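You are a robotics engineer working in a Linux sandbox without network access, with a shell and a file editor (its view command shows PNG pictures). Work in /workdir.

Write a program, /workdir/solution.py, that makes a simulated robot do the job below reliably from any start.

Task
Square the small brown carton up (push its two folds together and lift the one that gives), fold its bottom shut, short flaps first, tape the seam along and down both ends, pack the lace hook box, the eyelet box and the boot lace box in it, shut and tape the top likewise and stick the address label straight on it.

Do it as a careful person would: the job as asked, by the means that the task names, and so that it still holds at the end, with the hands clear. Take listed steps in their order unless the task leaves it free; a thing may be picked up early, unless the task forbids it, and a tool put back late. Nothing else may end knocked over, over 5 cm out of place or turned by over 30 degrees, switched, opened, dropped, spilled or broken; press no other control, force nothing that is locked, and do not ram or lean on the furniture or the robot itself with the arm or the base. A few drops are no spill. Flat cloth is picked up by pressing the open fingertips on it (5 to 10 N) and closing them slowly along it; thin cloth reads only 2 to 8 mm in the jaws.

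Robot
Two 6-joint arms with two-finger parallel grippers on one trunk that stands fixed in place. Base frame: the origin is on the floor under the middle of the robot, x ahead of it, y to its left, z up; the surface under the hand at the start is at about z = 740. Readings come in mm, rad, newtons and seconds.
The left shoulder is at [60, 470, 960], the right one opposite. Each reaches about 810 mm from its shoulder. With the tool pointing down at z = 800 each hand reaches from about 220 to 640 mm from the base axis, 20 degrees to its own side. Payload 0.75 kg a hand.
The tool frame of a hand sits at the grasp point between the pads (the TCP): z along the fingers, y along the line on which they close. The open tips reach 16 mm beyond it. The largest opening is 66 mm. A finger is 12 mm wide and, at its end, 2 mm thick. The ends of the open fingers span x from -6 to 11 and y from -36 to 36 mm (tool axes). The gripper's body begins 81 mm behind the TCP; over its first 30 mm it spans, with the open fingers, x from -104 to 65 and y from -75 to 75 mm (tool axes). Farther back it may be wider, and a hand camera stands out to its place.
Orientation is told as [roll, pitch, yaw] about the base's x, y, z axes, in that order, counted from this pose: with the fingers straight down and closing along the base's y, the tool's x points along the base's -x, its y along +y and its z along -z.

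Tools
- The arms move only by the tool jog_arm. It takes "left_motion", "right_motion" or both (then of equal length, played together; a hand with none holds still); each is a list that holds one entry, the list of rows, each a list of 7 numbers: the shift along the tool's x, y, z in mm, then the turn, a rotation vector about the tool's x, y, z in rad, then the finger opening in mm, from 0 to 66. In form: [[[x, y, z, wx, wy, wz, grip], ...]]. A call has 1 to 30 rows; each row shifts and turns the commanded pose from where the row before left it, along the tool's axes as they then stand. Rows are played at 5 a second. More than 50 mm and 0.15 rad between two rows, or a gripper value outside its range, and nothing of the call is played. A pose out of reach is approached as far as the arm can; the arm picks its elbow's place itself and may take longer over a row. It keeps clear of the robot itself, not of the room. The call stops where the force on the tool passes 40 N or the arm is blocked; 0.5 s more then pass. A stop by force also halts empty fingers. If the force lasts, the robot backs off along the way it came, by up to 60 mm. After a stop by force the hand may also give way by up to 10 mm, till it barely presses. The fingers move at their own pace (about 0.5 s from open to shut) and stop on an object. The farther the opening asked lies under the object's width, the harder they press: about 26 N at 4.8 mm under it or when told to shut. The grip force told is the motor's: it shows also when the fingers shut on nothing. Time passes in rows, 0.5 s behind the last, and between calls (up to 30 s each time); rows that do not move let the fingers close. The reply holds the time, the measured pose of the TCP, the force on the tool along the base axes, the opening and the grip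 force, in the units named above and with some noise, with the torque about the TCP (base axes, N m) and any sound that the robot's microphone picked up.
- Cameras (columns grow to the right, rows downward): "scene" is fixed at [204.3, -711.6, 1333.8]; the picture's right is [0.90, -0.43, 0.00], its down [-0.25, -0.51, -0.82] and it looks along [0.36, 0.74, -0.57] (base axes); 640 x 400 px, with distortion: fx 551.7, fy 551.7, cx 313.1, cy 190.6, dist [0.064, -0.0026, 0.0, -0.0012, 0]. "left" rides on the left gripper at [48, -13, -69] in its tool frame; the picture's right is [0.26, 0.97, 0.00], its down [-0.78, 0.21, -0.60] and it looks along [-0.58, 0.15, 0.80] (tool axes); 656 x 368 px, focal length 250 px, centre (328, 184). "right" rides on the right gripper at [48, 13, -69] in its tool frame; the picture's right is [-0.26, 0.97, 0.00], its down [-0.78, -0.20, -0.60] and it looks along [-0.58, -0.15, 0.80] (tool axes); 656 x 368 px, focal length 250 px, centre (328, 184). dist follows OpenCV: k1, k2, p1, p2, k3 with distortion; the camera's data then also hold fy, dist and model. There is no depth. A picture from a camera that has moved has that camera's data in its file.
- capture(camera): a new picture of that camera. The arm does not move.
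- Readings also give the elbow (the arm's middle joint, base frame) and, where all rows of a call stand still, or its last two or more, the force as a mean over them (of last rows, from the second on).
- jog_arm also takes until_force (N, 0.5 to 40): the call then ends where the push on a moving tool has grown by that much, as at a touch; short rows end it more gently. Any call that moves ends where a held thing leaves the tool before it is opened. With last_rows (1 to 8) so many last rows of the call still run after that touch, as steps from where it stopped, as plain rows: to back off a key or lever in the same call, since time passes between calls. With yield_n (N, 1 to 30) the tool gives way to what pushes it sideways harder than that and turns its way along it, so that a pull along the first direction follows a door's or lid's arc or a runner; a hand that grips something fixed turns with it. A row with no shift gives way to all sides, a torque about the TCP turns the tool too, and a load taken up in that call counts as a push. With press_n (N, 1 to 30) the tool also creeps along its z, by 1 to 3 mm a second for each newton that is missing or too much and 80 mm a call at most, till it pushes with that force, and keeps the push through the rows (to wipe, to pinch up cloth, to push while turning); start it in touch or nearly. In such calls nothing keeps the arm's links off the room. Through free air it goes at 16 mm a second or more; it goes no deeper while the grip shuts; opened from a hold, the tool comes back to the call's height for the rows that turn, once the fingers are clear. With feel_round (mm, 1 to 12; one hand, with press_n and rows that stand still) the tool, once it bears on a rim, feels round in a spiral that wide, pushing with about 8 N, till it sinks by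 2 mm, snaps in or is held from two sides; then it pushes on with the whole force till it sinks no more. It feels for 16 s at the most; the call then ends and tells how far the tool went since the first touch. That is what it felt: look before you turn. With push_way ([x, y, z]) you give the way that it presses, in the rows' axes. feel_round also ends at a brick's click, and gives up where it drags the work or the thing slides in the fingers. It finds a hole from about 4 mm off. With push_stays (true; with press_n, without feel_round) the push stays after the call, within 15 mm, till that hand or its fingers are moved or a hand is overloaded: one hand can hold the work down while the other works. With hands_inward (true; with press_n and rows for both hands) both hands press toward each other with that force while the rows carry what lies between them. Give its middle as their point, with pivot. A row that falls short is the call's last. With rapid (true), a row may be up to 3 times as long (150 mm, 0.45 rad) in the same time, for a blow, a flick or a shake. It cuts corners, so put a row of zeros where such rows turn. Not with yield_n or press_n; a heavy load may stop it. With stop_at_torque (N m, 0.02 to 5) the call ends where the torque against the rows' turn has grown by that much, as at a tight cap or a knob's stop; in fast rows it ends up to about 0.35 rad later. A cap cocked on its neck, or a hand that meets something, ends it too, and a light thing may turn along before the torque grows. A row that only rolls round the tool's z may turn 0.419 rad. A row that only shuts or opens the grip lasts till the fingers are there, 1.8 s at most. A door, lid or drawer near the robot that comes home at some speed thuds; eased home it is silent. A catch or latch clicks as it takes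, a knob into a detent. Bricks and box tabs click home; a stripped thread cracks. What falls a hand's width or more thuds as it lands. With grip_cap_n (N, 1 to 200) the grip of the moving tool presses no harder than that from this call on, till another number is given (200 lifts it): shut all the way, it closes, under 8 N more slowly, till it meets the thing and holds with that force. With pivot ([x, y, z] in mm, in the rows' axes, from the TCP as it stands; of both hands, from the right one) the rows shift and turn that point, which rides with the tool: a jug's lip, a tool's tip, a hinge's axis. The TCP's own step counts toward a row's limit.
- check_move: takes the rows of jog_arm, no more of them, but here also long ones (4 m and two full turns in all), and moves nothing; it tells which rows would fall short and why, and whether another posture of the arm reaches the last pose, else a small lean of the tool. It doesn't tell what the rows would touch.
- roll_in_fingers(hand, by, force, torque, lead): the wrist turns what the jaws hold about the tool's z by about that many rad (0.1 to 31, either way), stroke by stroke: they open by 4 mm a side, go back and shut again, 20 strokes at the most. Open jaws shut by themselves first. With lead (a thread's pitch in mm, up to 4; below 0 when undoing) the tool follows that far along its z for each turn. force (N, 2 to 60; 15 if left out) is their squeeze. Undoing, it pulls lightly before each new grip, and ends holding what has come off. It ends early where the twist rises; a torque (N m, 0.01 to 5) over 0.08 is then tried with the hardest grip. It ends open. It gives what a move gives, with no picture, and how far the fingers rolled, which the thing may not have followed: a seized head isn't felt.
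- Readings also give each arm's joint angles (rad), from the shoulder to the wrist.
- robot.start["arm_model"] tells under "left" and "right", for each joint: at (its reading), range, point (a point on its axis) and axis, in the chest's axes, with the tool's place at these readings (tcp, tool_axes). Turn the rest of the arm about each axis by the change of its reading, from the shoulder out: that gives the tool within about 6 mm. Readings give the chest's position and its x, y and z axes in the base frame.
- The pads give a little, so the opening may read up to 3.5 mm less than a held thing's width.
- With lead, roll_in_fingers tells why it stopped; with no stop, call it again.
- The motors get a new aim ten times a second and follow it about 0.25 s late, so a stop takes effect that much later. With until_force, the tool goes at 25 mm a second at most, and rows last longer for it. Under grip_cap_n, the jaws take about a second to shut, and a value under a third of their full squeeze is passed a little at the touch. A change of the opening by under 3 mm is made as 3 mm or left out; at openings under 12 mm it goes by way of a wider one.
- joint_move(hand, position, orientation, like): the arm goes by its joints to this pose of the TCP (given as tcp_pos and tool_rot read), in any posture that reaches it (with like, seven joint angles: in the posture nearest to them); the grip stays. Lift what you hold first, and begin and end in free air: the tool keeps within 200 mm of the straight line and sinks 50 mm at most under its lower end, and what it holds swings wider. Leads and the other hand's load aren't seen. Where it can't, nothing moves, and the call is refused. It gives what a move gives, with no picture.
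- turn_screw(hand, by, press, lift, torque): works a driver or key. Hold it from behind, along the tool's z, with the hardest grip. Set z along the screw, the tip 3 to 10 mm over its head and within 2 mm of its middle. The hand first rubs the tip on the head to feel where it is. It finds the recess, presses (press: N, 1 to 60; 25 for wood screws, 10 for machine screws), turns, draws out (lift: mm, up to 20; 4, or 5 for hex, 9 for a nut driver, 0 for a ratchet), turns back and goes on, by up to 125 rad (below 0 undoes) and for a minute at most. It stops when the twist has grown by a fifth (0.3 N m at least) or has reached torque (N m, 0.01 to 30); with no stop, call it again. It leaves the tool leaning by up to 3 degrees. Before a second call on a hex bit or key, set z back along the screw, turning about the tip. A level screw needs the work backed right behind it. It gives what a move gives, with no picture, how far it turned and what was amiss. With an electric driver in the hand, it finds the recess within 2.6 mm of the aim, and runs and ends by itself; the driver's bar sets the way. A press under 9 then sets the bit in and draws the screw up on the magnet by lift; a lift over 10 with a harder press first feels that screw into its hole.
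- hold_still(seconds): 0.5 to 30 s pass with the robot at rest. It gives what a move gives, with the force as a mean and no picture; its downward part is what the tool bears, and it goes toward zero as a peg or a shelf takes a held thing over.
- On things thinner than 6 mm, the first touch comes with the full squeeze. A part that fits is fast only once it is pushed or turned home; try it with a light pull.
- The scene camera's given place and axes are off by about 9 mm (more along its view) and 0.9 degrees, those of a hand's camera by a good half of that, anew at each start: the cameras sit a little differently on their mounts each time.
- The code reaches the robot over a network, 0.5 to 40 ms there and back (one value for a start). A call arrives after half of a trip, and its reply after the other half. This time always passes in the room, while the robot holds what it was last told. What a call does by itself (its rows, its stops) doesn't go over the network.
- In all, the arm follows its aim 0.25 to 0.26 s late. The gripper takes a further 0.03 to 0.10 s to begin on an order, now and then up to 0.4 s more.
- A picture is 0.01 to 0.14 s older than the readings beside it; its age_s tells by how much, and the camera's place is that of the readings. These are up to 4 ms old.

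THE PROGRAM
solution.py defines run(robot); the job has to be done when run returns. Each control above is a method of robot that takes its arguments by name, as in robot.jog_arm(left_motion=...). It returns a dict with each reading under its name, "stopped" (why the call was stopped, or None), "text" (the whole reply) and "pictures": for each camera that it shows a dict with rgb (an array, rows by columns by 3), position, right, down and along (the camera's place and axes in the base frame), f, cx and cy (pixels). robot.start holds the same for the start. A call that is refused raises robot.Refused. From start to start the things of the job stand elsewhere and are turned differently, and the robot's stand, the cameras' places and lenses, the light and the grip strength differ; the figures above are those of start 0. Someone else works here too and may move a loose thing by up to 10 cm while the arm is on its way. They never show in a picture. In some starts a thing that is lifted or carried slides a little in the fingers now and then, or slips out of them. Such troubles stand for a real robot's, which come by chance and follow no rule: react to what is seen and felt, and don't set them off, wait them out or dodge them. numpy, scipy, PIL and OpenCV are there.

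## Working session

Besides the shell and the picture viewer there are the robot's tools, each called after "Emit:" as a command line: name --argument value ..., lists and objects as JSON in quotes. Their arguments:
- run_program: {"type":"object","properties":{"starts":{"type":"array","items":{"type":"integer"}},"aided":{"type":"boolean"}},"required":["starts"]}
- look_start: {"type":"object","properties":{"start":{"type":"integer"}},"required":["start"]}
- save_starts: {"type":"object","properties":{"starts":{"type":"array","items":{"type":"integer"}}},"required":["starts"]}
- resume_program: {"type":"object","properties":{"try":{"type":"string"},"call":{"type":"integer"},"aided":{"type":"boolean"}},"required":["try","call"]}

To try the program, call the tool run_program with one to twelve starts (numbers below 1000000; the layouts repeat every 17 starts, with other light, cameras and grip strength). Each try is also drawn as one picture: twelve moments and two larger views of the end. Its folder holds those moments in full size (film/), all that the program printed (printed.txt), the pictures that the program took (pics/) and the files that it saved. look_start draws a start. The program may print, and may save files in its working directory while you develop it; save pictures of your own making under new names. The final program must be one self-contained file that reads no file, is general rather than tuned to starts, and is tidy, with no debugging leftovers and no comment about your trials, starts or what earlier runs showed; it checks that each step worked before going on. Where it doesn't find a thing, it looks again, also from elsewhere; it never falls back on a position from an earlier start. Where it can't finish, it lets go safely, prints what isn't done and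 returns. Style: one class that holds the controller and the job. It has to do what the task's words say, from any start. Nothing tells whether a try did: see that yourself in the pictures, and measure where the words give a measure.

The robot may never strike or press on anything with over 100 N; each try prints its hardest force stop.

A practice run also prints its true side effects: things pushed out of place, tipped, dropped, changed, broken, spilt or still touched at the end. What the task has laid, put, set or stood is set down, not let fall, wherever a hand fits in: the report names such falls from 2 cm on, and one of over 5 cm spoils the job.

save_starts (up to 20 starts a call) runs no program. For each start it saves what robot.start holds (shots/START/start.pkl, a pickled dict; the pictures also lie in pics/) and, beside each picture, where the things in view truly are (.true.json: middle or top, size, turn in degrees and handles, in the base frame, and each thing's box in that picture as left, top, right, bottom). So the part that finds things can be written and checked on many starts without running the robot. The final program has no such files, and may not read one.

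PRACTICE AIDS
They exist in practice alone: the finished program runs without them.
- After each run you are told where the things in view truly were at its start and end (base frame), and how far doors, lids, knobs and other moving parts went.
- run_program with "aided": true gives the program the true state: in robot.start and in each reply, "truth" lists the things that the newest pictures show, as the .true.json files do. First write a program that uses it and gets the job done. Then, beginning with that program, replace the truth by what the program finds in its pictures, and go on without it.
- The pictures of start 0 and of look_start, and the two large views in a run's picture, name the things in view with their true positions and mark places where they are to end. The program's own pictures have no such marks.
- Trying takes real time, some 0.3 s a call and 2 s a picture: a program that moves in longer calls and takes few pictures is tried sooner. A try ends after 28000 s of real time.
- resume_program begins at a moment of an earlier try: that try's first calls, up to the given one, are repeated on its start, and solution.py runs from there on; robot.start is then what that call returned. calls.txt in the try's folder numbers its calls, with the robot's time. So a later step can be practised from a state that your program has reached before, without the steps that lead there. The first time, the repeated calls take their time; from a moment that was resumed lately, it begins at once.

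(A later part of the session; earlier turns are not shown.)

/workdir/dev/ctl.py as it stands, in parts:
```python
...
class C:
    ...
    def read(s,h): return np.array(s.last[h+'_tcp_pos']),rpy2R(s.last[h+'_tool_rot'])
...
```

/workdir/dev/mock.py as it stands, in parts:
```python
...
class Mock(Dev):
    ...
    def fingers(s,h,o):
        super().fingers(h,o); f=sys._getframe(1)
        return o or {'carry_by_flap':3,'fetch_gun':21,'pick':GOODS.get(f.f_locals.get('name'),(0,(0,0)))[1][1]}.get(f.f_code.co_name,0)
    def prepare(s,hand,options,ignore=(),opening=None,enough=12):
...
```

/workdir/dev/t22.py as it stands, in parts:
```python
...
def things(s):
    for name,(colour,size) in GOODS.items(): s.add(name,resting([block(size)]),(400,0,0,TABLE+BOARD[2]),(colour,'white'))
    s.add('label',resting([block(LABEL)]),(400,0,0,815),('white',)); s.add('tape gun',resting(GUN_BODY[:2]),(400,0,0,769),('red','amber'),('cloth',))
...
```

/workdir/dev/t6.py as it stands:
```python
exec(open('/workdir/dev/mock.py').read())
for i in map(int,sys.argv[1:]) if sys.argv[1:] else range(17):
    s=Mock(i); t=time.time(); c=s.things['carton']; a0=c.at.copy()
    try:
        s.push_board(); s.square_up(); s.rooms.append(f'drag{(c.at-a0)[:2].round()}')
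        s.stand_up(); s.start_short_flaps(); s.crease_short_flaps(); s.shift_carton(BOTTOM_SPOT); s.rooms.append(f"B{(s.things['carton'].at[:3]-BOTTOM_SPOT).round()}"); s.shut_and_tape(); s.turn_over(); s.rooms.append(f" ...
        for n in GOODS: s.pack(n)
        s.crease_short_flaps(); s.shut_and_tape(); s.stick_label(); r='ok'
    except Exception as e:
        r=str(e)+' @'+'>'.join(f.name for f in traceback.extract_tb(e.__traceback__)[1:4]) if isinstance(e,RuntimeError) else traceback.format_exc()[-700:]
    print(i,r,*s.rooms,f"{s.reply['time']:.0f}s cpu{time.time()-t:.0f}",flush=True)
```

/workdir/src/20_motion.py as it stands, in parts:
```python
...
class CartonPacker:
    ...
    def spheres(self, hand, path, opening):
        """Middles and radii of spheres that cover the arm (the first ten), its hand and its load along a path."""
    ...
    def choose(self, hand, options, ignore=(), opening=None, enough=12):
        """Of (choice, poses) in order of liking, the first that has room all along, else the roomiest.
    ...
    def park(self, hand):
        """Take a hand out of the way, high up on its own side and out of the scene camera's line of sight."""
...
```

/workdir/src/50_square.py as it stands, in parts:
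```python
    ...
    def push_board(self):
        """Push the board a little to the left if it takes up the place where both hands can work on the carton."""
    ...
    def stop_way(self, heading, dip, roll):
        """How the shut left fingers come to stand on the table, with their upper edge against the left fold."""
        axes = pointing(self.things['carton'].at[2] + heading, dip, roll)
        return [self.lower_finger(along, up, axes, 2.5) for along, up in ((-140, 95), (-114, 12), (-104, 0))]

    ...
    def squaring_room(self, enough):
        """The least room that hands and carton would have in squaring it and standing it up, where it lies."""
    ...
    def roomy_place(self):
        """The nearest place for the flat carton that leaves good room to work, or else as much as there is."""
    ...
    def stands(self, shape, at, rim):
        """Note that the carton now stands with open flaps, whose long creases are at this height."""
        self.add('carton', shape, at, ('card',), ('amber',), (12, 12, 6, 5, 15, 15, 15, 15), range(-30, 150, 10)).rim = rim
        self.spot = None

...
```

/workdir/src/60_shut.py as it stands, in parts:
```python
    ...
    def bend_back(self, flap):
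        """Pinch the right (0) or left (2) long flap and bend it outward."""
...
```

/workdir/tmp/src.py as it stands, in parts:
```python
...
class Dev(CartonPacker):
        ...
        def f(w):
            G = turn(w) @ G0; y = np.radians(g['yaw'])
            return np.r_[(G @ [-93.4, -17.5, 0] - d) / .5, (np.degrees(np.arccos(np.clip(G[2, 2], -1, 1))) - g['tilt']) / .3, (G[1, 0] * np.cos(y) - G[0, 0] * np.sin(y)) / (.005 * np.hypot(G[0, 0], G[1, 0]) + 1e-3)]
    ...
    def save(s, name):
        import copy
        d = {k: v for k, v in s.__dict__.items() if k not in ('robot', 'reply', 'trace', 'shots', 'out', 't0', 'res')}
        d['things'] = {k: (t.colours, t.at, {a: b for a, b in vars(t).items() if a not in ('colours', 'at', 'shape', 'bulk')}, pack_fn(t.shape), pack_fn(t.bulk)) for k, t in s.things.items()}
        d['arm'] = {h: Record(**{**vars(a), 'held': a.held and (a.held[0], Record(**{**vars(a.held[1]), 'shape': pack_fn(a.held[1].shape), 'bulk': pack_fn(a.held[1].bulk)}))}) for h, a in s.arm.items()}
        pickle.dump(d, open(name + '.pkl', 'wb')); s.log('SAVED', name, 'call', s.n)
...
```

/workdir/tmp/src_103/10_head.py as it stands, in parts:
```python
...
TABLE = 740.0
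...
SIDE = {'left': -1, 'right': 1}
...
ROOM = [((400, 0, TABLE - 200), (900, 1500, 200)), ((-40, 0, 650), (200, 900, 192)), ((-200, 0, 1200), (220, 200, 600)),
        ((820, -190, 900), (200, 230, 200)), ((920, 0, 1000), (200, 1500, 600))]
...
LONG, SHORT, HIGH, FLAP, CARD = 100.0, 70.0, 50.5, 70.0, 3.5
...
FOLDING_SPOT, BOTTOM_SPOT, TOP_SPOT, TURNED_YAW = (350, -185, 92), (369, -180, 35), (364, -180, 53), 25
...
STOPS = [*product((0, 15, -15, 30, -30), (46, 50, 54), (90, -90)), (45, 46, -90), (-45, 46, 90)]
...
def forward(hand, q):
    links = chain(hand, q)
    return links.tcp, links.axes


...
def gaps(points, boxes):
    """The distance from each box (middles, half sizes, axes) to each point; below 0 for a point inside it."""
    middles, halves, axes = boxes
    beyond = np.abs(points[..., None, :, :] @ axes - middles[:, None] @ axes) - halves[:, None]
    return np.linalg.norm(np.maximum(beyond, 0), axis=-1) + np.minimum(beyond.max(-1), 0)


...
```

```bash
cd /workdir; cat src/70_pack.py | sed -n 1,125p; cat runs/103_start243/printed.txt | cut -c1-200
```

```text
    # -------------------------------------------------------------------------------------------------- packing

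    def grasp_of(self, name, heading, dip, beyond, depth):
        """The tool's pose in a box's own axes, for a grasp across its width and this far beyond its middle."""
        return level(heading) * beyond + Z * (GOODS[name][1][2] - depth), pointing(heading, dip)

    def picking_way(self, name, *grasp):
        pose = absolute(self.place_of(name), self.grasp_of(name, *grasp))
        return [shifted(pose, 15 * Z - 80 * pose[1][:, 2]), shifted(pose, 25 * Z), pose]

    def pick(self, hand, name, grasps):
        """Lift one of the goods with the best of these grasps."""
        _, over, grasp = self.reach_for(hand, name, partial(self.picking_way, name), grasps, 66)
        self.move(**{hand: over})
        self.settle(hand)
        self.move(8, **{hand: grasp})
        self.settle(hand)
        if not -6 < self.fingers(hand, 0) - GOODS[name][1][1] < 3:
            raise RuntimeError(f'the fingers missed the {name}')
        self.take_up(hand, name, relative(self.place_of(name), grasp))
        self.nudge(hand, 70 * Z, 15)

    def packing_grasps(self, name):
        return [(heading, *STOWAGE[name].grasp, -4) for heading in (0, 180)]

    def fitting(self, hand, name, grasps, enough):
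        """Those of the grasps for which the hand has this much room."""
        return [grasp for grasp in grasps if self.choose(
            hand, [(None, self.picking_way(name, *grasp))], (name, *SIDE), 66, enough).room >= enough]

    def passing_place(self, name):
        """A free place that both hands reach, and the left hand's grasps that fit it.

        It is on the table or the board if that can be, else on top of another of the goods.
        """
        (middle, axes), spots = self.place_of('board'), []
        for x, y, yaw in PASSING_SPOTS:
            on_board = (np.abs(([x, y, 0] - middle) @ axes) < np.divide(BOARD, 2) - 22)[:2].all()
            spots.append(((x, y, yaw, TABLE + BOARD[2] * on_board), 'board' if on_board else name))
        spots += [(self.things[base].at + [0, 0, 0, GOODS[base][1][2]], base) for base in GOODS
                  if base != name and base in self.things]
        for taking, enough in ((9, 9), (4, 4), (0, 9), (0, 0), (self.least_room(), 4), (self.least_room(), 0)):
            grasps = self.fitting('left', name, PASSING_GRASPS, taking)
            for at, base in spots if grasps else []:
                at = np.array(at, float)
                with self.supposing(name, at):
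                    if (self.leeway(self.things[name].shape(at), name, base) > 2 * enough
                            and self.fitting('right', name, self.packing_grasps(name), enough + 4)
                            and self.fitting('left', name, grasps, enough)):
                        return at, self.fitting('left', name, grasps, enough)
        raise RuntimeError(f'there is no place to pass the {name} on')

    def lay_down(self, hand, at):
        """Set the box in the hand down at this place and let go of it.

        If it has swung down in the fingers, it meets the table early and is laid flat by an arc over its lower end.
        """
        rest = absolute((np.r_[at[:2], at[3]], yawed(at[2])), self.arm[hand].grasp)
        self.prepare(hand, [(None, [shifted(rest, 70 * Z), shifted(rest, 20 * Z)])])
        with suppress(RuntimeError):
            self.set_down(hand, rest)
        height, ahead = self.aim(hand)[0][2] - rest[0][2], level(bearing(rest[1][:, 2]))
        if height > 25 and self.width(hand) > 12:
            self.play(**{hand: [shifted(rest, (height - 3) * blend(Z, 1.5 * ahead, a)) for a in range(0, 91, 5)]})
        self.put_down(hand).at = at
        self.fingers(hand, 66)
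        self.nudge(hand, 90 * Z)

    def pass_on(self, name):
        """With the left hand, put one of the goods down where the right hand can take it."""
        at, grasps = self.passing_place(name)
        self.pick('left', name, grasps)
        self.lay_down('left', at)
        self.park('left')

    def pack(self, name):
        """Set one of the goods in the carton.

        It enters lengthwise and is turned between the flaps; then it leans outward, so that the hand clears them.
        """
        carton, stow, (_, width, height) = self.things['carton'], STOWAGE[name], GOODS[name][1]
        if np.linalg.norm(self.things[name].at[:2] - carton.at[:2]) < SHORT:
            return self.check_packed(name)
        for box in [box for box in GOODS if box in self.things and self.retries][::-1]:
            with suppress(RuntimeError):
                self.inspect(box, 'left', dip=65, distance=330)
        self.inspect('carton', 'right', dip=65)
        if not self.fitting('right', name, self.packing_grasps(name), 6 - 4 * self.retries):
            self.pass_on(name)
        self.pick('right', name, self.packing_grasps(name))
        grasp = self.arm['right'].grasp
        ahead = bearing(grasp[1][:, 2])

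        def pose(side, share, z, lean=0, yaw=90):
            axes = turn(lean * level(carton.at[2] + 90)) @ yawed(carton.at[2] + yaw * side - ahead)
            middle = np.r_[self.by_carton(stow.along * share, stow.across * side * (share + 1) / 2)[:2], z + height / 2]
            return absolute((middle - axes[:, 2] * height / 2, axes), grasp)

        def way(side):
            floor = carton.rim - stow.depth
            return [pose(side, 0.3, carton.rim + FLAP + 25, yaw=25), pose(side, 0.3, carton.rim + 25, yaw=25),
                    pose(side, 0.3, carton.rim + 25), pose(side, 1, max(floor + 14, carton.rim - 35), stow.lean),
                    pose(side, 1, floor + 3, stow.lean)]

        ways = ((side, way(side)) for side in ((1, -1) if carton.at[4] < carton.at[6] + 7 else (-1, 1)))
        _, entered, mouth, inside, rest = way(self.prepare('right', ways, ['carton', 'table']))
        self.settle('right')
        self.move(15, right=entered)
        if self.miss('right')[2] > 7.5:
            raise RuntimeError(f'the {name} has met a flap')
        self.move(15, 10, right=mouth)
        self.settle('right')
        self.move(10, right=inside)
        self.settle('right')
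        self.move(5, right=rest)
        thing = self.put_down('right')
        thing.at = np.r_[self.by_carton(stow.along, stow.across)[:2], carton.at[2] + 90, carton.rim - stow.depth]
        self.fingers('right', width + 10)
        for station in (inside, mouth, shifted(mouth, FLAP * Z)):
            self.move(12, right=station)
        self.check_packed(name)

    def check_packed(self, name):
        """See the box in the carton, or else that it lies nowhere outside."""
Trouble in shutting and taping the bottom: the tape did not stick.
Trouble in packing the lace hook box: the move was stopped (stopped in row 5 (right hand): the held thing left the tool; the commanded pose is now the measured one).
Trouble in folding the short top flaps: the fingers missed the short flap.
Trouble in folding the short top flaps: the fingers missed the short flap.
Trouble in folding the short top flaps: the fingers missed the short flap.
Trouble in folding the short top flaps: the fingers missed the short flap.
Trouble in folding the short top flaps: the fingers missed the short flap.
Not done: folding the short top flaps; shutting and taping the top; sticking the label on.
```

```bash
cd /workdir; sed -i "s/{'carry_by_flap':3,/{'lead_flap':3,/" dev/mock.py; cat > dev/t20.py <<'E'
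exec(open('/workdir/dev/mock.py').read())
s=Mock(6); c=s.things['carton']
q=np.array([1.122,0.773,1.599,0.354,0.166,-2.009])
pts,rad=s.spheres('left',q[None],0)
base=[np.array([col]) for col in (*ROOM[1],np.eye(3))]
print('gap at refusal',(gaps(pts[:,4:],base)-rad[4:]).min(2), forward('left',q)[0])
c.at=np.array([350,-167,-70,2.])
for off in ([0.024,0,0,0,0,0],[0.03,0,0,0.05,0.05,0],[0.02,0,0,-0.07,0,0.05]):
    s.arm['left'].offset=np.array(off,float)
    for s.cramped in (False,True):
        t=time.time()
        b=s.choose('left',((ch,s.stop_way(*ch)) for ch in STOPS),('carton','table'),0)
        print(off,s.cramped,'room',round(s.squaring_room(8),1),b.choice,round(b.room,1),forward('left',b.end)[0].round(),forward('left',b.end-off)[0].round(),end=' ')
        try: print(s.roomy_place(),round(time.time()-t,1))
        except RuntimeError as e: print(e)
E
cat > dev/t21.py <<'E'
exec(open('/workdir/dev/mock.py').read())
for i in map(int,sys.argv[1:]):
    s=Mock(i); s.push_board(); out=[]
    for shape,spot,rim in ((upright_carton,TOP_SPOT,TABLE+CARD+2*HIGH-1),(upturned_carton,FOLDING_SPOT,TABLE+FLAP+2*HIGH)):
        for flap in (0,2):
            s.stands(shape,np.r_[spot,90,np.zeros(4)],rim); s.things['carton'].at[4+flap]=9; s.retries=1
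            try: s.bend_back(flap); r='ok'
            except Exception as e: r=str(e)+' @'+'>'.join(f.name for f in traceback.extract_tb(e.__traceback__)[1:4])
            out.append(r)
            for h in SIDE: s.park(h)
    print(i,out,*s.rooms,flush=True)
E
(timeout 100 python3 dev/t20.py > tmp/a.txt 2>&1 & timeout 100 python3 dev/t21.py 5 0 7 11 12 4 > tmp/b.txt 2>&1; wait); cat tmp/a.txt tmp/b.txt
```

```text
gap at refusal [[-1.4]] [299.7 -54.1 754.2]
[0.024, 0, 0, 0, 0, 0] False room 11.9 (15, 54, -90) 18.0 [312. -61. 755.] [325. -55. 755.] [ 355. -165.  -76.    2.] 0.1
[0.024, 0, 0, 0, 0, 0] True room 11.9 (15, 54, -90) 18.0 [312. -61. 755.] [325. -55. 755.] [ 355. -165.  -76.    2.] 0.1
[0.03, 0, 0, 0.05, 0.05, 0] False room 11.9 (15, 54, -90) 18.0 [312. -61. 755.] [328. -62. 760.] [ 355. -165.  -76.    2.] 0.1
[0.03, 0, 0, 0.05, 0.05, 0] True room 11.9 (15, 54, -90) 18.0 [312. -61. 755.] [328. -62. 760.] [ 355. -165.  -76.    2.] 0.1
[0.02, 0, 0, -0.07, 0, 0.05] False room 11.9 (15, 54, -90) 18.0 [312. -61. 755.] [320. -56. 754.] [ 355. -165.  -76.    2.] 0.1
[0.02, 0, 0, -0.07, 0, 0.05] True room 11.9 (15, 54, -90) 18.0 [312. -61. 755.] [320. -56. 754.] [ 355. -165.  -76.    2.] 0.1
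5 ['ok', 'ok', 'ok', 'ok']
0 ['ok', 'ok', 'ok', 'ok']
7 ['ok', 'ok', 'ok', 'ok']
11 ['ok', 'ok', 'ok', 'ok']
12 ['ok', 'ok', 'ok', 'ok']
4 ['ok', 'ok', 'ok', 'ok']
```

```bash
cd /workdir; sed -i 's/s.arm\[.left.\].offset=np.array(off,float)/off=-np.array(off,float); s.arm["left"].offset=off/; s/^    for s.cramped in (False,True):/    for s.cramped in (False,True):/' dev/t20.py; timeout 100 python3 dev/t20.py; (W=220 dev/mall.sh > tmp/mall.txt 2>&1 &) ; sed -n 125,240p src/70_pack.py
```

```text
gap at refusal [[-1.4]] [299.7 -54.1 754.2]
[-0. -0. -0. -0. -0. -0.] False room 11.9 (15, 54, -90) 18.0 [312. -61. 755.] [300. -67. 755.] [ 355. -165.  -76.    2.] 0.1
[-0. -0. -0. -0. -0. -0.] True room 11.9 (15, 54, -90) 18.0 [312. -61. 755.] [300. -67. 755.] [ 355. -165.  -76.    2.] 0.1
[-0.  -0.  -0.  -0.1 -0.1 -0. ] False room 11.9 (15, 54, -90) 18.0 [312. -61. 755.] [296. -59. 750.] [ 355. -165.  -76.    2.] 0.1
[-0.  -0.  -0.  -0.1 -0.1 -0. ] True room 11.9 (15, 54, -90) 18.0 [312. -61. 755.] [296. -59. 750.] [ 355. -165.  -76.    2.] 0.1
[-0.  -0.  -0.   0.1 -0.  -0.1] False room 11.9 (15, 54, -90) 18.0 [312. -61. 755.] [304. -66. 757.] [ 355. -165.  -76.    2.] 0.1
[-0.  -0.  -0.   0.1 -0.  -0.1] True room 11.9 (15, 54, -90) 18.0 [312. -61. 755.] [304. -66. 757.] [ 355. -165.  -76.    2.] 0.1
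        """See the box in the carton, or else that it lies nowhere outside."""
        thing, carton = self.things[name], self.things['carton']
        views = [self.peek('right', self.by_carton(0, 0, -60), carton.at[2], 85, 300)]
        if self.share(views, thing.colours, thing.shape(self.measure(views, thing, thing.at)[0])) < 0.4:
            thing.at[3] = TABLE
            with suppress(RuntimeError):
                self.find(name, self.overview('right'), 'right')
            if np.linalg.norm(thing.at[:2] - carton.at[:2]) > LONG:
                raise RuntimeError(f'the {name} is not in the carton')
        del self.things[name]

    # ------------------------------------------------------------------------------------------------ labelling

    def label_grasp(self, heading, dip, roll):
        """The tool's pose in the label's axes: aslant on the end that overhangs the feeder, jaws above each other."""
        inset = 13 + 3 * self.retries
        return tip_at(np.array([inset - LABEL[0] / 2, -22 * np.sign(heading), 0]), pointing(heading, dip, roll))

    def label_way(self, *grasp):
        place, pose = self.place_of('label'), self.label_grasp(*grasp)
        back = -40 * level(grasp[0])
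        return [absolute(place, shifted(pose, off)) for off in (back + 60 * Z, back, 0, [-15, 0, 15], [-50, 0, 60])]

    def on_top(self, end, pose, along=0, up=0):
        """A pose that is told in the axes of a label in the middle of the carton's top, pointing to this end."""
        axes = yawed(self.things['carton'].at[2] + end)
        return absolute((self.by_carton(0, 0, CARD + up) + axes @ [along, -6, 0], axes), pose)

    def dabbing(self, end, along, across, up, heading, dip):
        return self.on_top(end, tip_at(np.array([along, across, up]), pointing(heading, dip), FINGERTIP + 5 * X))

    def fetch_label(self):
        """Draw the label off its feeder, with the hand and grasp that have most room there and on the carton."""
        plans = []
        for hand, end in (('left', 180), ('right', 0)):
            for grasp in LABEL_GRASPS:
                laying = [self.on_top(end, self.label_grasp(*grasp), *at) for at in ((16, 115), (0, 9))]
                room = min(self.choose(hand, [(None, self.label_way(*grasp))], ('label', *SIDE), 30).room,
                           self.choose(hand, [(None, laying)], ('carton', *SIDE), 10).room)
                plans.append((min(room, 12), -len(plans), hand, end, grasp))
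        _, _, hand, end, grasp = max(plans)
        self.things['label'].spread = 12, 12, 8, 6
        _, before, at, loose, clear = self.reach_for(hand, 'label', self.label_way, [grasp], 30)
        self.move(**{hand: before})
        self.settle(hand)
        self.move(8, **{hand: at})
        self.settle(hand)
        self.fingers(hand, 0)
        self.label_hold = hand, end, self.label_grasp(*grasp)
        self.move(5, **{hand: loose})
        self.move(8, **{hand: clear})
        with suppress(RuntimeError):
            for _ in range(3):
                self.nudge(hand, 30 * Z, 15)

    def lay_label(self, hand, end, held):
        """Lay the label on the top, and have the other hand press it before letting go."""
        hanging = (dots([brick((-50, -38, -80), (57, 38, 0))]) - held[0]) @ held[1]
        self.arm[hand].spheres = np.c_[hanging, np.full(len(hanging), 3)]
        self.prepare(hand, [(None, [self.on_top(end, held, 16, 115)])])
        self.arm[hand].spheres = np.zeros((0, 4))
        self.settle(hand)
        for along, up in ((16, 75), (16, 60), (8, 40), (2, 20), (0, 9)):
            self.move(5, **{hand: self.on_top(end, held, along, up)})
        helper = other(hand)
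        self.dab(helper, end, 12, 16, self.face_label(helper, end, [(12, 16)]))
        self.fingers(hand, 10)
        self.label_hold, self.label_laid = None, True
        self.nudge(hand, -42 * unit(self.aim(hand)[1][:, 2] * [1, 1, 0]), 3)
        self.nudge(helper, 15 * Z, 5)
        for side in SIDE:
            self.withdraw(side)
            self.park(side)

    def stick_label(self):
        """Stick the label on the carton's top and press it down all over, as far as that is still to do."""
        if not self.label_laid:
            if not self.label_hold:
                self.inspect('carton', 'right', 'left', dip=65)
                self.fetch_label()
            self.lay_label(*self.label_hold)
        spots = list(product((20, 0, -20), (-16, 6, 28)))
        stance = self.face_label('right', 0, spots)
        for along, across in spots:
            self.move(8, right=self.dabbing(0, along, across, 14, *stance))
            self.dab('right', 0, along, across, stance)
        self.nudge('right', 15 * Z, 5)
        self.withdraw('right')
        self.check_label()

    def check_label(self):
        """See that the label lies straight on the carton's top."""
        carton = self.things['carton']
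        carton.colours = 'card', 'amber', 'white'
        views = self.inspect('carton', 'right', dip=70, distance=300)
        middle = self.by_carton(0, 0, CARD)
        self.label_laid = self.recognise('label', views, (*middle[:2], carton.at[2], middle[2]))
        if not self.label_laid:
            raise RuntimeError('the label is not on the carton')
        if abs(wrap(self.things['label'].at[2] - carton.at[2], 180)) > 10:
            print('The label sticks askew.')

    def face_label(self, hand, end, spots):
        """Bring the open fingers over the label; gives the heading and dip in which they reach these spots on it."""
        stances = product((end + 90, end + 70) if hand == 'right' else (-90, -110, -125), (60, 50, 40, 35))
        ways = ((stance, [self.dabbing(end, *spots[0], 60, *stance)] + [self.dabbing(end, *at, 0, *stance) for at in spots])
                for stance in stances)
        return self.prepare(hand, ways, ['carton'], 56)

    def dab(self, hand, end, along, across, stance):
        self.move(8, **{hand: self.dabbing(end, along, across, 3, *stance)})
        self.move(4, 3, **{hand: (*self.dabbing(end, along, across, 0, *stance), -14 * Z)})
```

```bash
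cd /workdir; python3 - <<'E'
from PIL import Image
im=Image.open('runs/103_start235/film.png'); print(im.size)
import os; print(sorted(os.listdir('runs/103_start235/film')))
E
nproc
```

```text
(1280, 1000)
['00_0s.png', '01_51s.png', '02_145s.png', '03_231s.png', '04_374s.png', '05_553s.png', '06_728s.png', '07_851s.png', '08_985s.png', '09_1167s.png', '10_1404s.png', '11_1552s.png']
2
```

```bash
cd /workdir; cat > dev/t22.py <<'E'
exec(open('/workdir/dev/mock.py').read())
s=Mock(6); c=s.things['carton']
c.at=np.array([348,-160,-70,2.])
for off in ([-0.024,0,0,0,0,0],[-0.024,0,0,0,0.08,0],[-0.024,0.02,0.02,0,0.1,0]):
    s.arm['left'].offset=np.array(off,float)
    for s.cramped in (False,True):
        rs={ch:round(s.choose('left',[(ch,s.stop_way(*ch))],('carton','table'),0).room) if np.isfinite(s.choose('left',[(ch,s.stop_way(*ch))],('carton','table'),0).room) else None for ch in STOPS if ch[1]==54}
        b=s.choose('left',((ch,s.stop_way(*ch)) for ch in STOPS),('carton','table'),0)
        print(s.cramped,b.choice,round(b.room),rs)
E
python3 dev/t22.py; python3 - <<'E'
from PIL import Image
ims=[Image.open(f'/workdir/runs/103_start{n}/film.png').crop((0,600,1280,1000)).resize((800,250)) for n in (235,236,237,238,239,240,241,242,245,246)]
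S=Image.new('RGB',(1600,1250))
for i,im in enumerate(ims): S.paste(im,(i%2*800,i//2*250))
S.save('/workdir/tmp/ends103.png')
E
```

```text
False (15, 54, -90) 15 {(0, 54, 90): 6, (0, 54, -90): 9, (15, 54, 90): -2, (15, 54, -90): 15, (-15, 54, 90): 21, (-15, 54, -90): 44, (30, 54, 90): -2, (30, 54, -90): 45, (-30, 54, 90): 43, (-30, 54, -90): 87}
True (15, 54, -90) 15 {(0, 54, 90): -10, (0, 54, -90): 9, (15, 54, 90): -18, (15, 54, -90): 15, (-15, 54, 90): 7, (-15, 54, -90): 44, (30, 54, 90): -19, (30, 54, -90): 31, (-30, 54, 90): 29, (-30, 54, -90): 75}
False (15, 54, -90) 15 {(0, 54, 90): 6, (0, 54, -90): 9, (15, 54, 90): -2, (15, 54, -90): 15, (-15, 54, 90): 21, (-15, 54, -90): 44, (30, 54, 90): -2, (30, 54, -90): 45, (-30, 54, 90): 43, (-30, 54, -90): 87}
True (15, 54, -90) 15 {(0, 54, 90): -5, (0, 54, -90): 9, (15, 54, 90): -16, (15, 54, -90): 15, (-15, 54, 90): 12, (-15, 54, -90): 44, (30, 54, 90): -14, (30, 54, -90): 33, (-30, 54, 90): 26, (-30, 54, -90): 84}
False (15, 54, -90) 15 {(0, 54, 90): 6, (0, 54, -90): 9, (15, 54, 90): -2, (15, 54, -90): 15, (-15, 54, 90): 21, (-15, 54, -90): 44, (30, 54, 90): -2, (30, 54, -90): 45, (-30, 54, 90): 43, (-30, 54, -90): 87}
True (15, 54, -90) 15 {(0, 54, 90): 5, (0, 54, -90): 9, (15, 54, 90): -2, (15, 54, -90): 15, (-15, 54, 90): 21, (-15, 54, -90): 44, (30, 54, 90): -2, (30, 54, -90): 39, (-30, 54, 90): 33, (-30, 54, -90): 87}
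```

View /workdir/tmp/ends103.png

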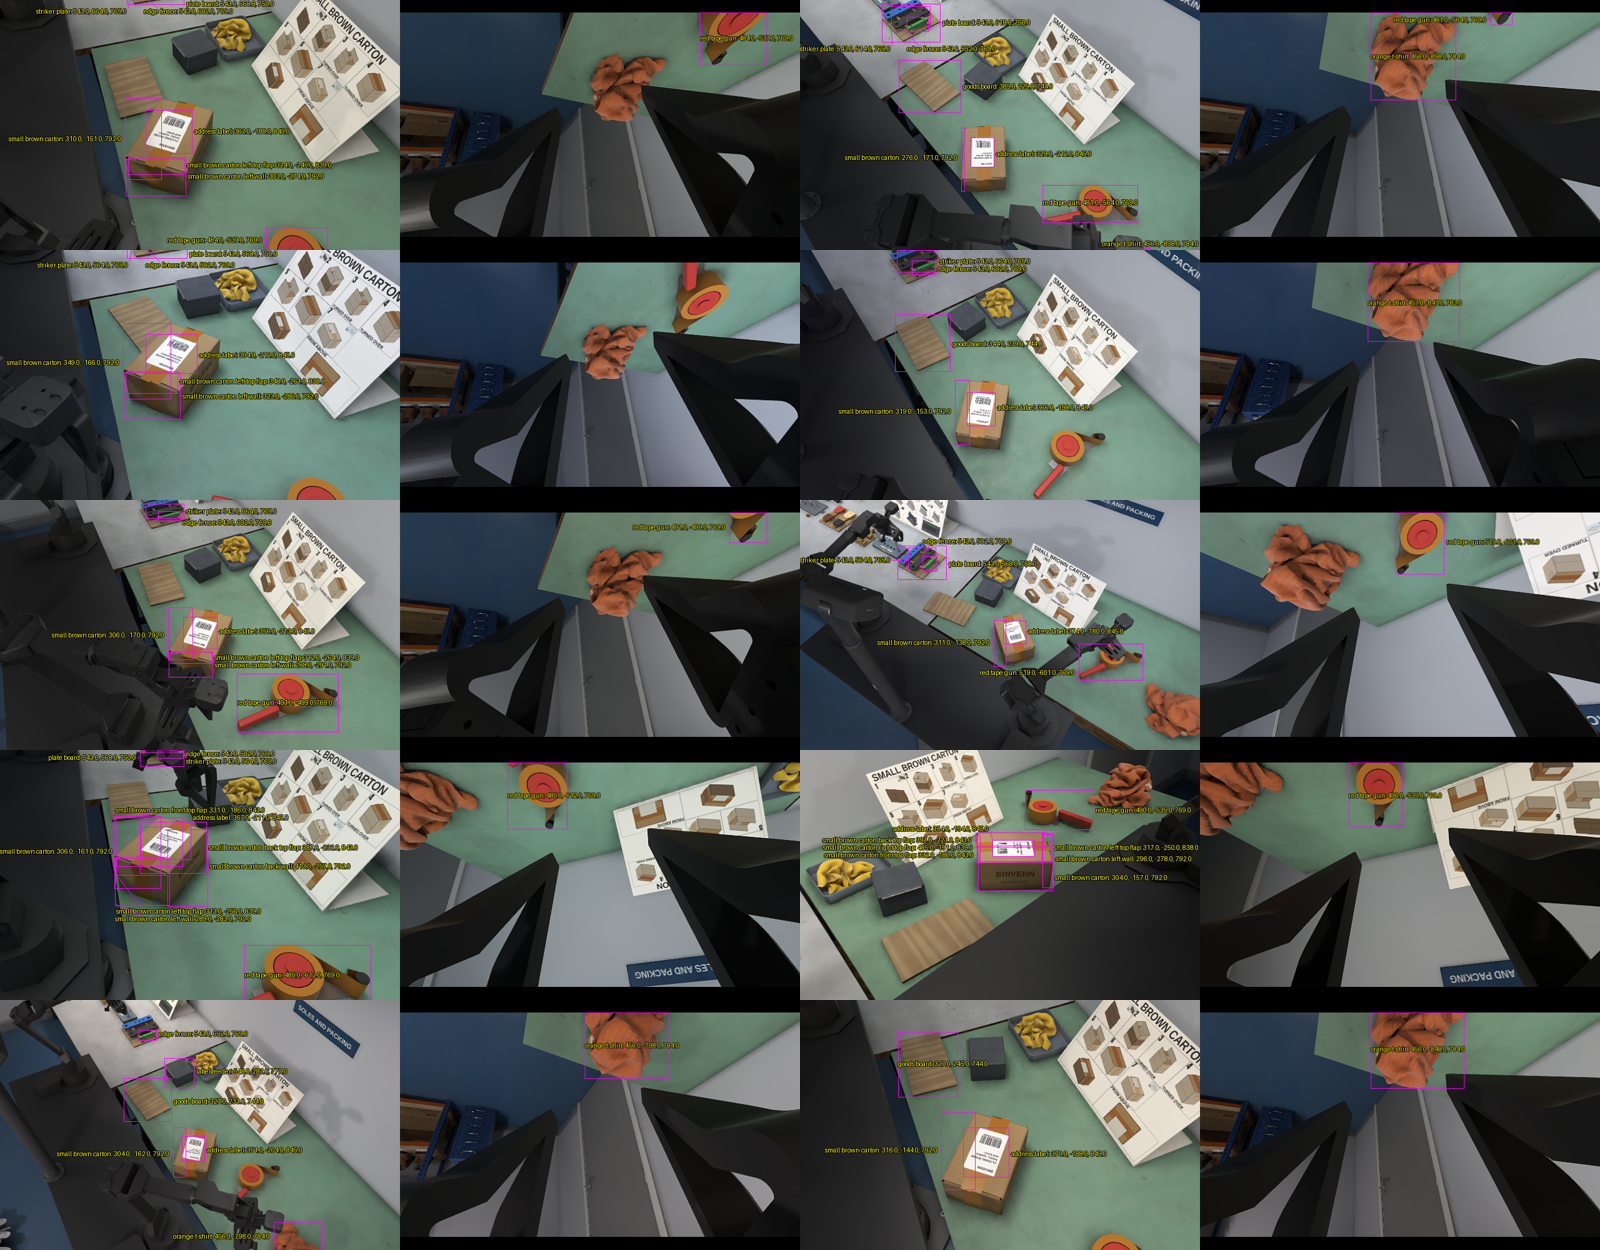

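```bash
cd /workdir; for i in $(seq 100); do pgrep -f dev/t6.py >/dev/null || break; sleep 2; done; sleep 1; cat tmp/mall.txt; cat src/*.py > solution.py; cp solution.py tmp/final_105.py; python3 -m pyflakes solution.py 2>/dev/null; python3 -c "import ast;ast.parse(open('solution.py').read())"; diff tmp/final_103.py solution.py
```

```text
0 ok drag[-45. -27.] B[10. 30.  4.] U[ 389. -150.   25.] T[0. 0. 0.] P[300.   0.   0. 740.] P[300.   0.   0. 740.] P[300.   0.   0. 740.] 1160s cpu14
1 ok drag[-12.   3.] B[0. 0. 0.] U[ 379. -170.   29.] T[0. 0. 0.] P[300.   0.   0. 740.] P[300.   0.   0. 740.] P[300.   0.   0. 740.] 1150s cpu12
2 ok drag[ -7. -18.] B[0. 0. 0.] U[ 369. -180.   25.] T[0. 0. 0.] P[300.   0.   0. 740.] P[300.   0.   0. 740.] P[300.   0.   0. 740.] 1136s cpu12
3 ok drag[-25.  37.] B[0. 0. 0.] U[ 369. -180.   25.] T[0. 0. 0.] P[300.   0.   0. 740.] P[300.   0.   0. 740.] P[300.   0.   0. 740.] 1236s cpu12
4 ok drag[-11.   1.] B[0. 0. 0.] U[ 369. -230.   25.] T[0. 0. 0.] P[300.   0.   0. 749.] P[300.   0.   0. 749.] 1217s cpu23
5 ok drag[-0. -1.] B[0. 0. 0.] U[ 389. -210.   25.] T[0. 0. 0.] P[327.  33.   4. 779.] P[327.  33.   4. 779.] 1093s cpu12
6 ok drag[-6. 27.] B[0. 0. 0.] U[ 369. -180.   25.] T[0. 0. 0.] P[300.   0.   0. 740.] P[300.   0.   0. 740.] P[300.   0.   0. 740.] 1179s cpu10
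7 ok drag[-10. -30.] B[0. 0. 0.] U[ 379. -170.   29.] T[0. 0. 0.] P[300.   0.   0. 740.] P[300.   0.   0. 740.] P[300.   0.   0. 740.] 1228s cpu12
8 ok drag[ 0. -1.] B[0. 0. 0.] U[ 369. -180.   25.] T[0. 0. 0.] P[300.   0.   0. 740.] P[300.   0.   0. 740.] P[300.   0.   0. 740.] 1197s cpu9
9 ok drag[-18.  20.] B[0. 0. 0.] U[ 369. -180.   25.] T[0. 0. 0.] P[300.   0.   0. 740.] P[300.   0.   0. 740.] P[300.   0.   0. 740.] 1212s cpu12
10 ok drag[ 20. -17.] B[0. 0. 0.] U[ 369. -220.   25.] T[0. 0. 0.] P[327.  26.  -1. 779.] P[327.  26.  -1. 779.] 1127s cpu14
11 ok drag[-3.  9.] B[20. 20.  4.] turn_over:r2(tape gun#12/s27@39/40) U[ 389. -160.   25.] T[0. 0. 0.] P[300.   0.   0. 740.] P[300.   0.   0. 740.] P[300.   0.   0. 740.] 1208s cpu36
12 ok drag[-38. -11.] B[0. 0. 0.] U[ 369. -180.   25.] T[0. 0. 0.] P[393.  49.   0. 779.] P[393.  49.   0. 779.] P[360.  40.   0. 749.] 1146s cpu11
13 ok drag[-10. -33.] B[0. 0. 0.] U[ 379. -170.   29.] T[0. 0. 0.] P[300.   0.   0. 740.] P[345.  80.   1. 779.] P[300.  80.   0. 749.] 1155s cpu14
14 ok drag[-0. -1.] B[0. 0. 0.] U[ 359. -220.   25.] T[0. 0. 0.] P[300.  20.   0. 749.] P[300.  20.   0. 749.] 1174s cpu15
15 ok drag[-52.  53.] B[0. 0. 0.] U[ 369. -180.   25.] T[0. 0. 0.] P[320.   0.   0. 740.] P[320.   0.   0. 740.] P[320.  20.   0. 740.] 1236s cpu13
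16 ok drag[-52.  21.] B[ 10. -20.   0.] U[ 369. -200.   25.] T[-50. -20.   4.] P[376.  51.  13. 781.] face_flaps:l3(mast#2/s3@2/9) 1106s cpu16
362a363,366
> class Cramped(Unreachable):
>     """The arm would have met the robot's body."""
> 
> 
371c375
<         self.spot, self.label_hold, self.label_laid = None, None, False
---
>         self.spot, self.label_hold, self.label_laid, self.cramped = None, None, False, False
453c457
<                 raise Unreachable('the move fell short')
---
>                 raise (Cramped if "robot's body" in text else Unreachable)('the move fell short')
575a580,583
>         if self.cramped:  # the robot keeps off its own base by its readings, not by where the hand truly is
>             points = self.spheres(hand, path - self.arm[hand].offset, 0)[0][:, 4:]
>             base = [np.array([column]) for column in (*ROOM[1], np.eye(3))]
>             rooms.append((gaps(points, base) - radii[4:]).min(2) - 4)
1297,1298c1305,1306
<     def carry_by_flap(self, way):
<         """Shut the fingers on a flap at the way's first pose, carry the carton along it and let go."""
---
>     def lead_flap(self, way):
>         """Shut the fingers on a flap at the way's first pose, and take it through the others."""
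1305c1313,1317
<         self.play(right=[pose for a, b in zip(way, way[1:-1]) for pose in between(a, b, 15, 4.5)])
---
>         self.play(right=[pose for a, b in zip(way, way[1:]) for pose in between(a, b, 15, 4.5)])
> 
>     def carry_by_flap(self, way):
>         """Carry the carton by a flap along a way, and let go of it."""
>         self.lead_flap(way[:-1])
1427a1440,1466
>     def bend_back(self, flap):
>         """Pinch the right (0) or left (2) long flap and bend it outward."""
>         carton, side = self.things['carton'], 1 - flap
> 
>         def way(outward, heading):
>             crease = self.by_carton(0, -side * (SHORT + CARD / 2))
>             poses = [self.pinch(crease, carton.at[2], 90 - side * angle, heading)
>                      for angle in (*np.linspace(carton.at[4 + flap], -outward, 6), -outward / 2, -8)]
>             return [shifted(poses[0], -85 * poses[0][1][:, 2]), *poses]
> 
>         stances = list(product((42 + 4 * self.retries, 36), (0, 15, -15)))
>         *bending, halfway, loose = self.reach_for('right', 'carton', way, stances, 60)[1:]
>         self.lead_flap(bending)
>         self.wait(5)
>         for pose in (halfway, loose):
>             self.move(8, 4, right=pose)
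>         self.fingers('right', 40)
>         self.nudge('right', -80 * loose[1][:, 2])
>         self.inspect('carton', 'right', 'left')
> 
>     def free_short_flaps(self):
>         """A long flap that leans in keeps the short ones standing; the more often they have resisted, the less is allowed."""
>         carton = self.things['carton']
>         for flap in (0, 2):
>             if carton.at[[5, 7]].min() < 20 and carton.at[4 + flap] > (12, 3, 0, -3, -3)[self.retries]:
>                 self.bend_back(flap)
> 
1429a1469,1470
>         if self.retries:
>             self.free_short_flaps()
1472a1514
>         self.free_short_flaps()
2131a2174
>         self.cramped = False
2137a2181
>                 self.cramped |= isinstance(trouble, Cramped)
```

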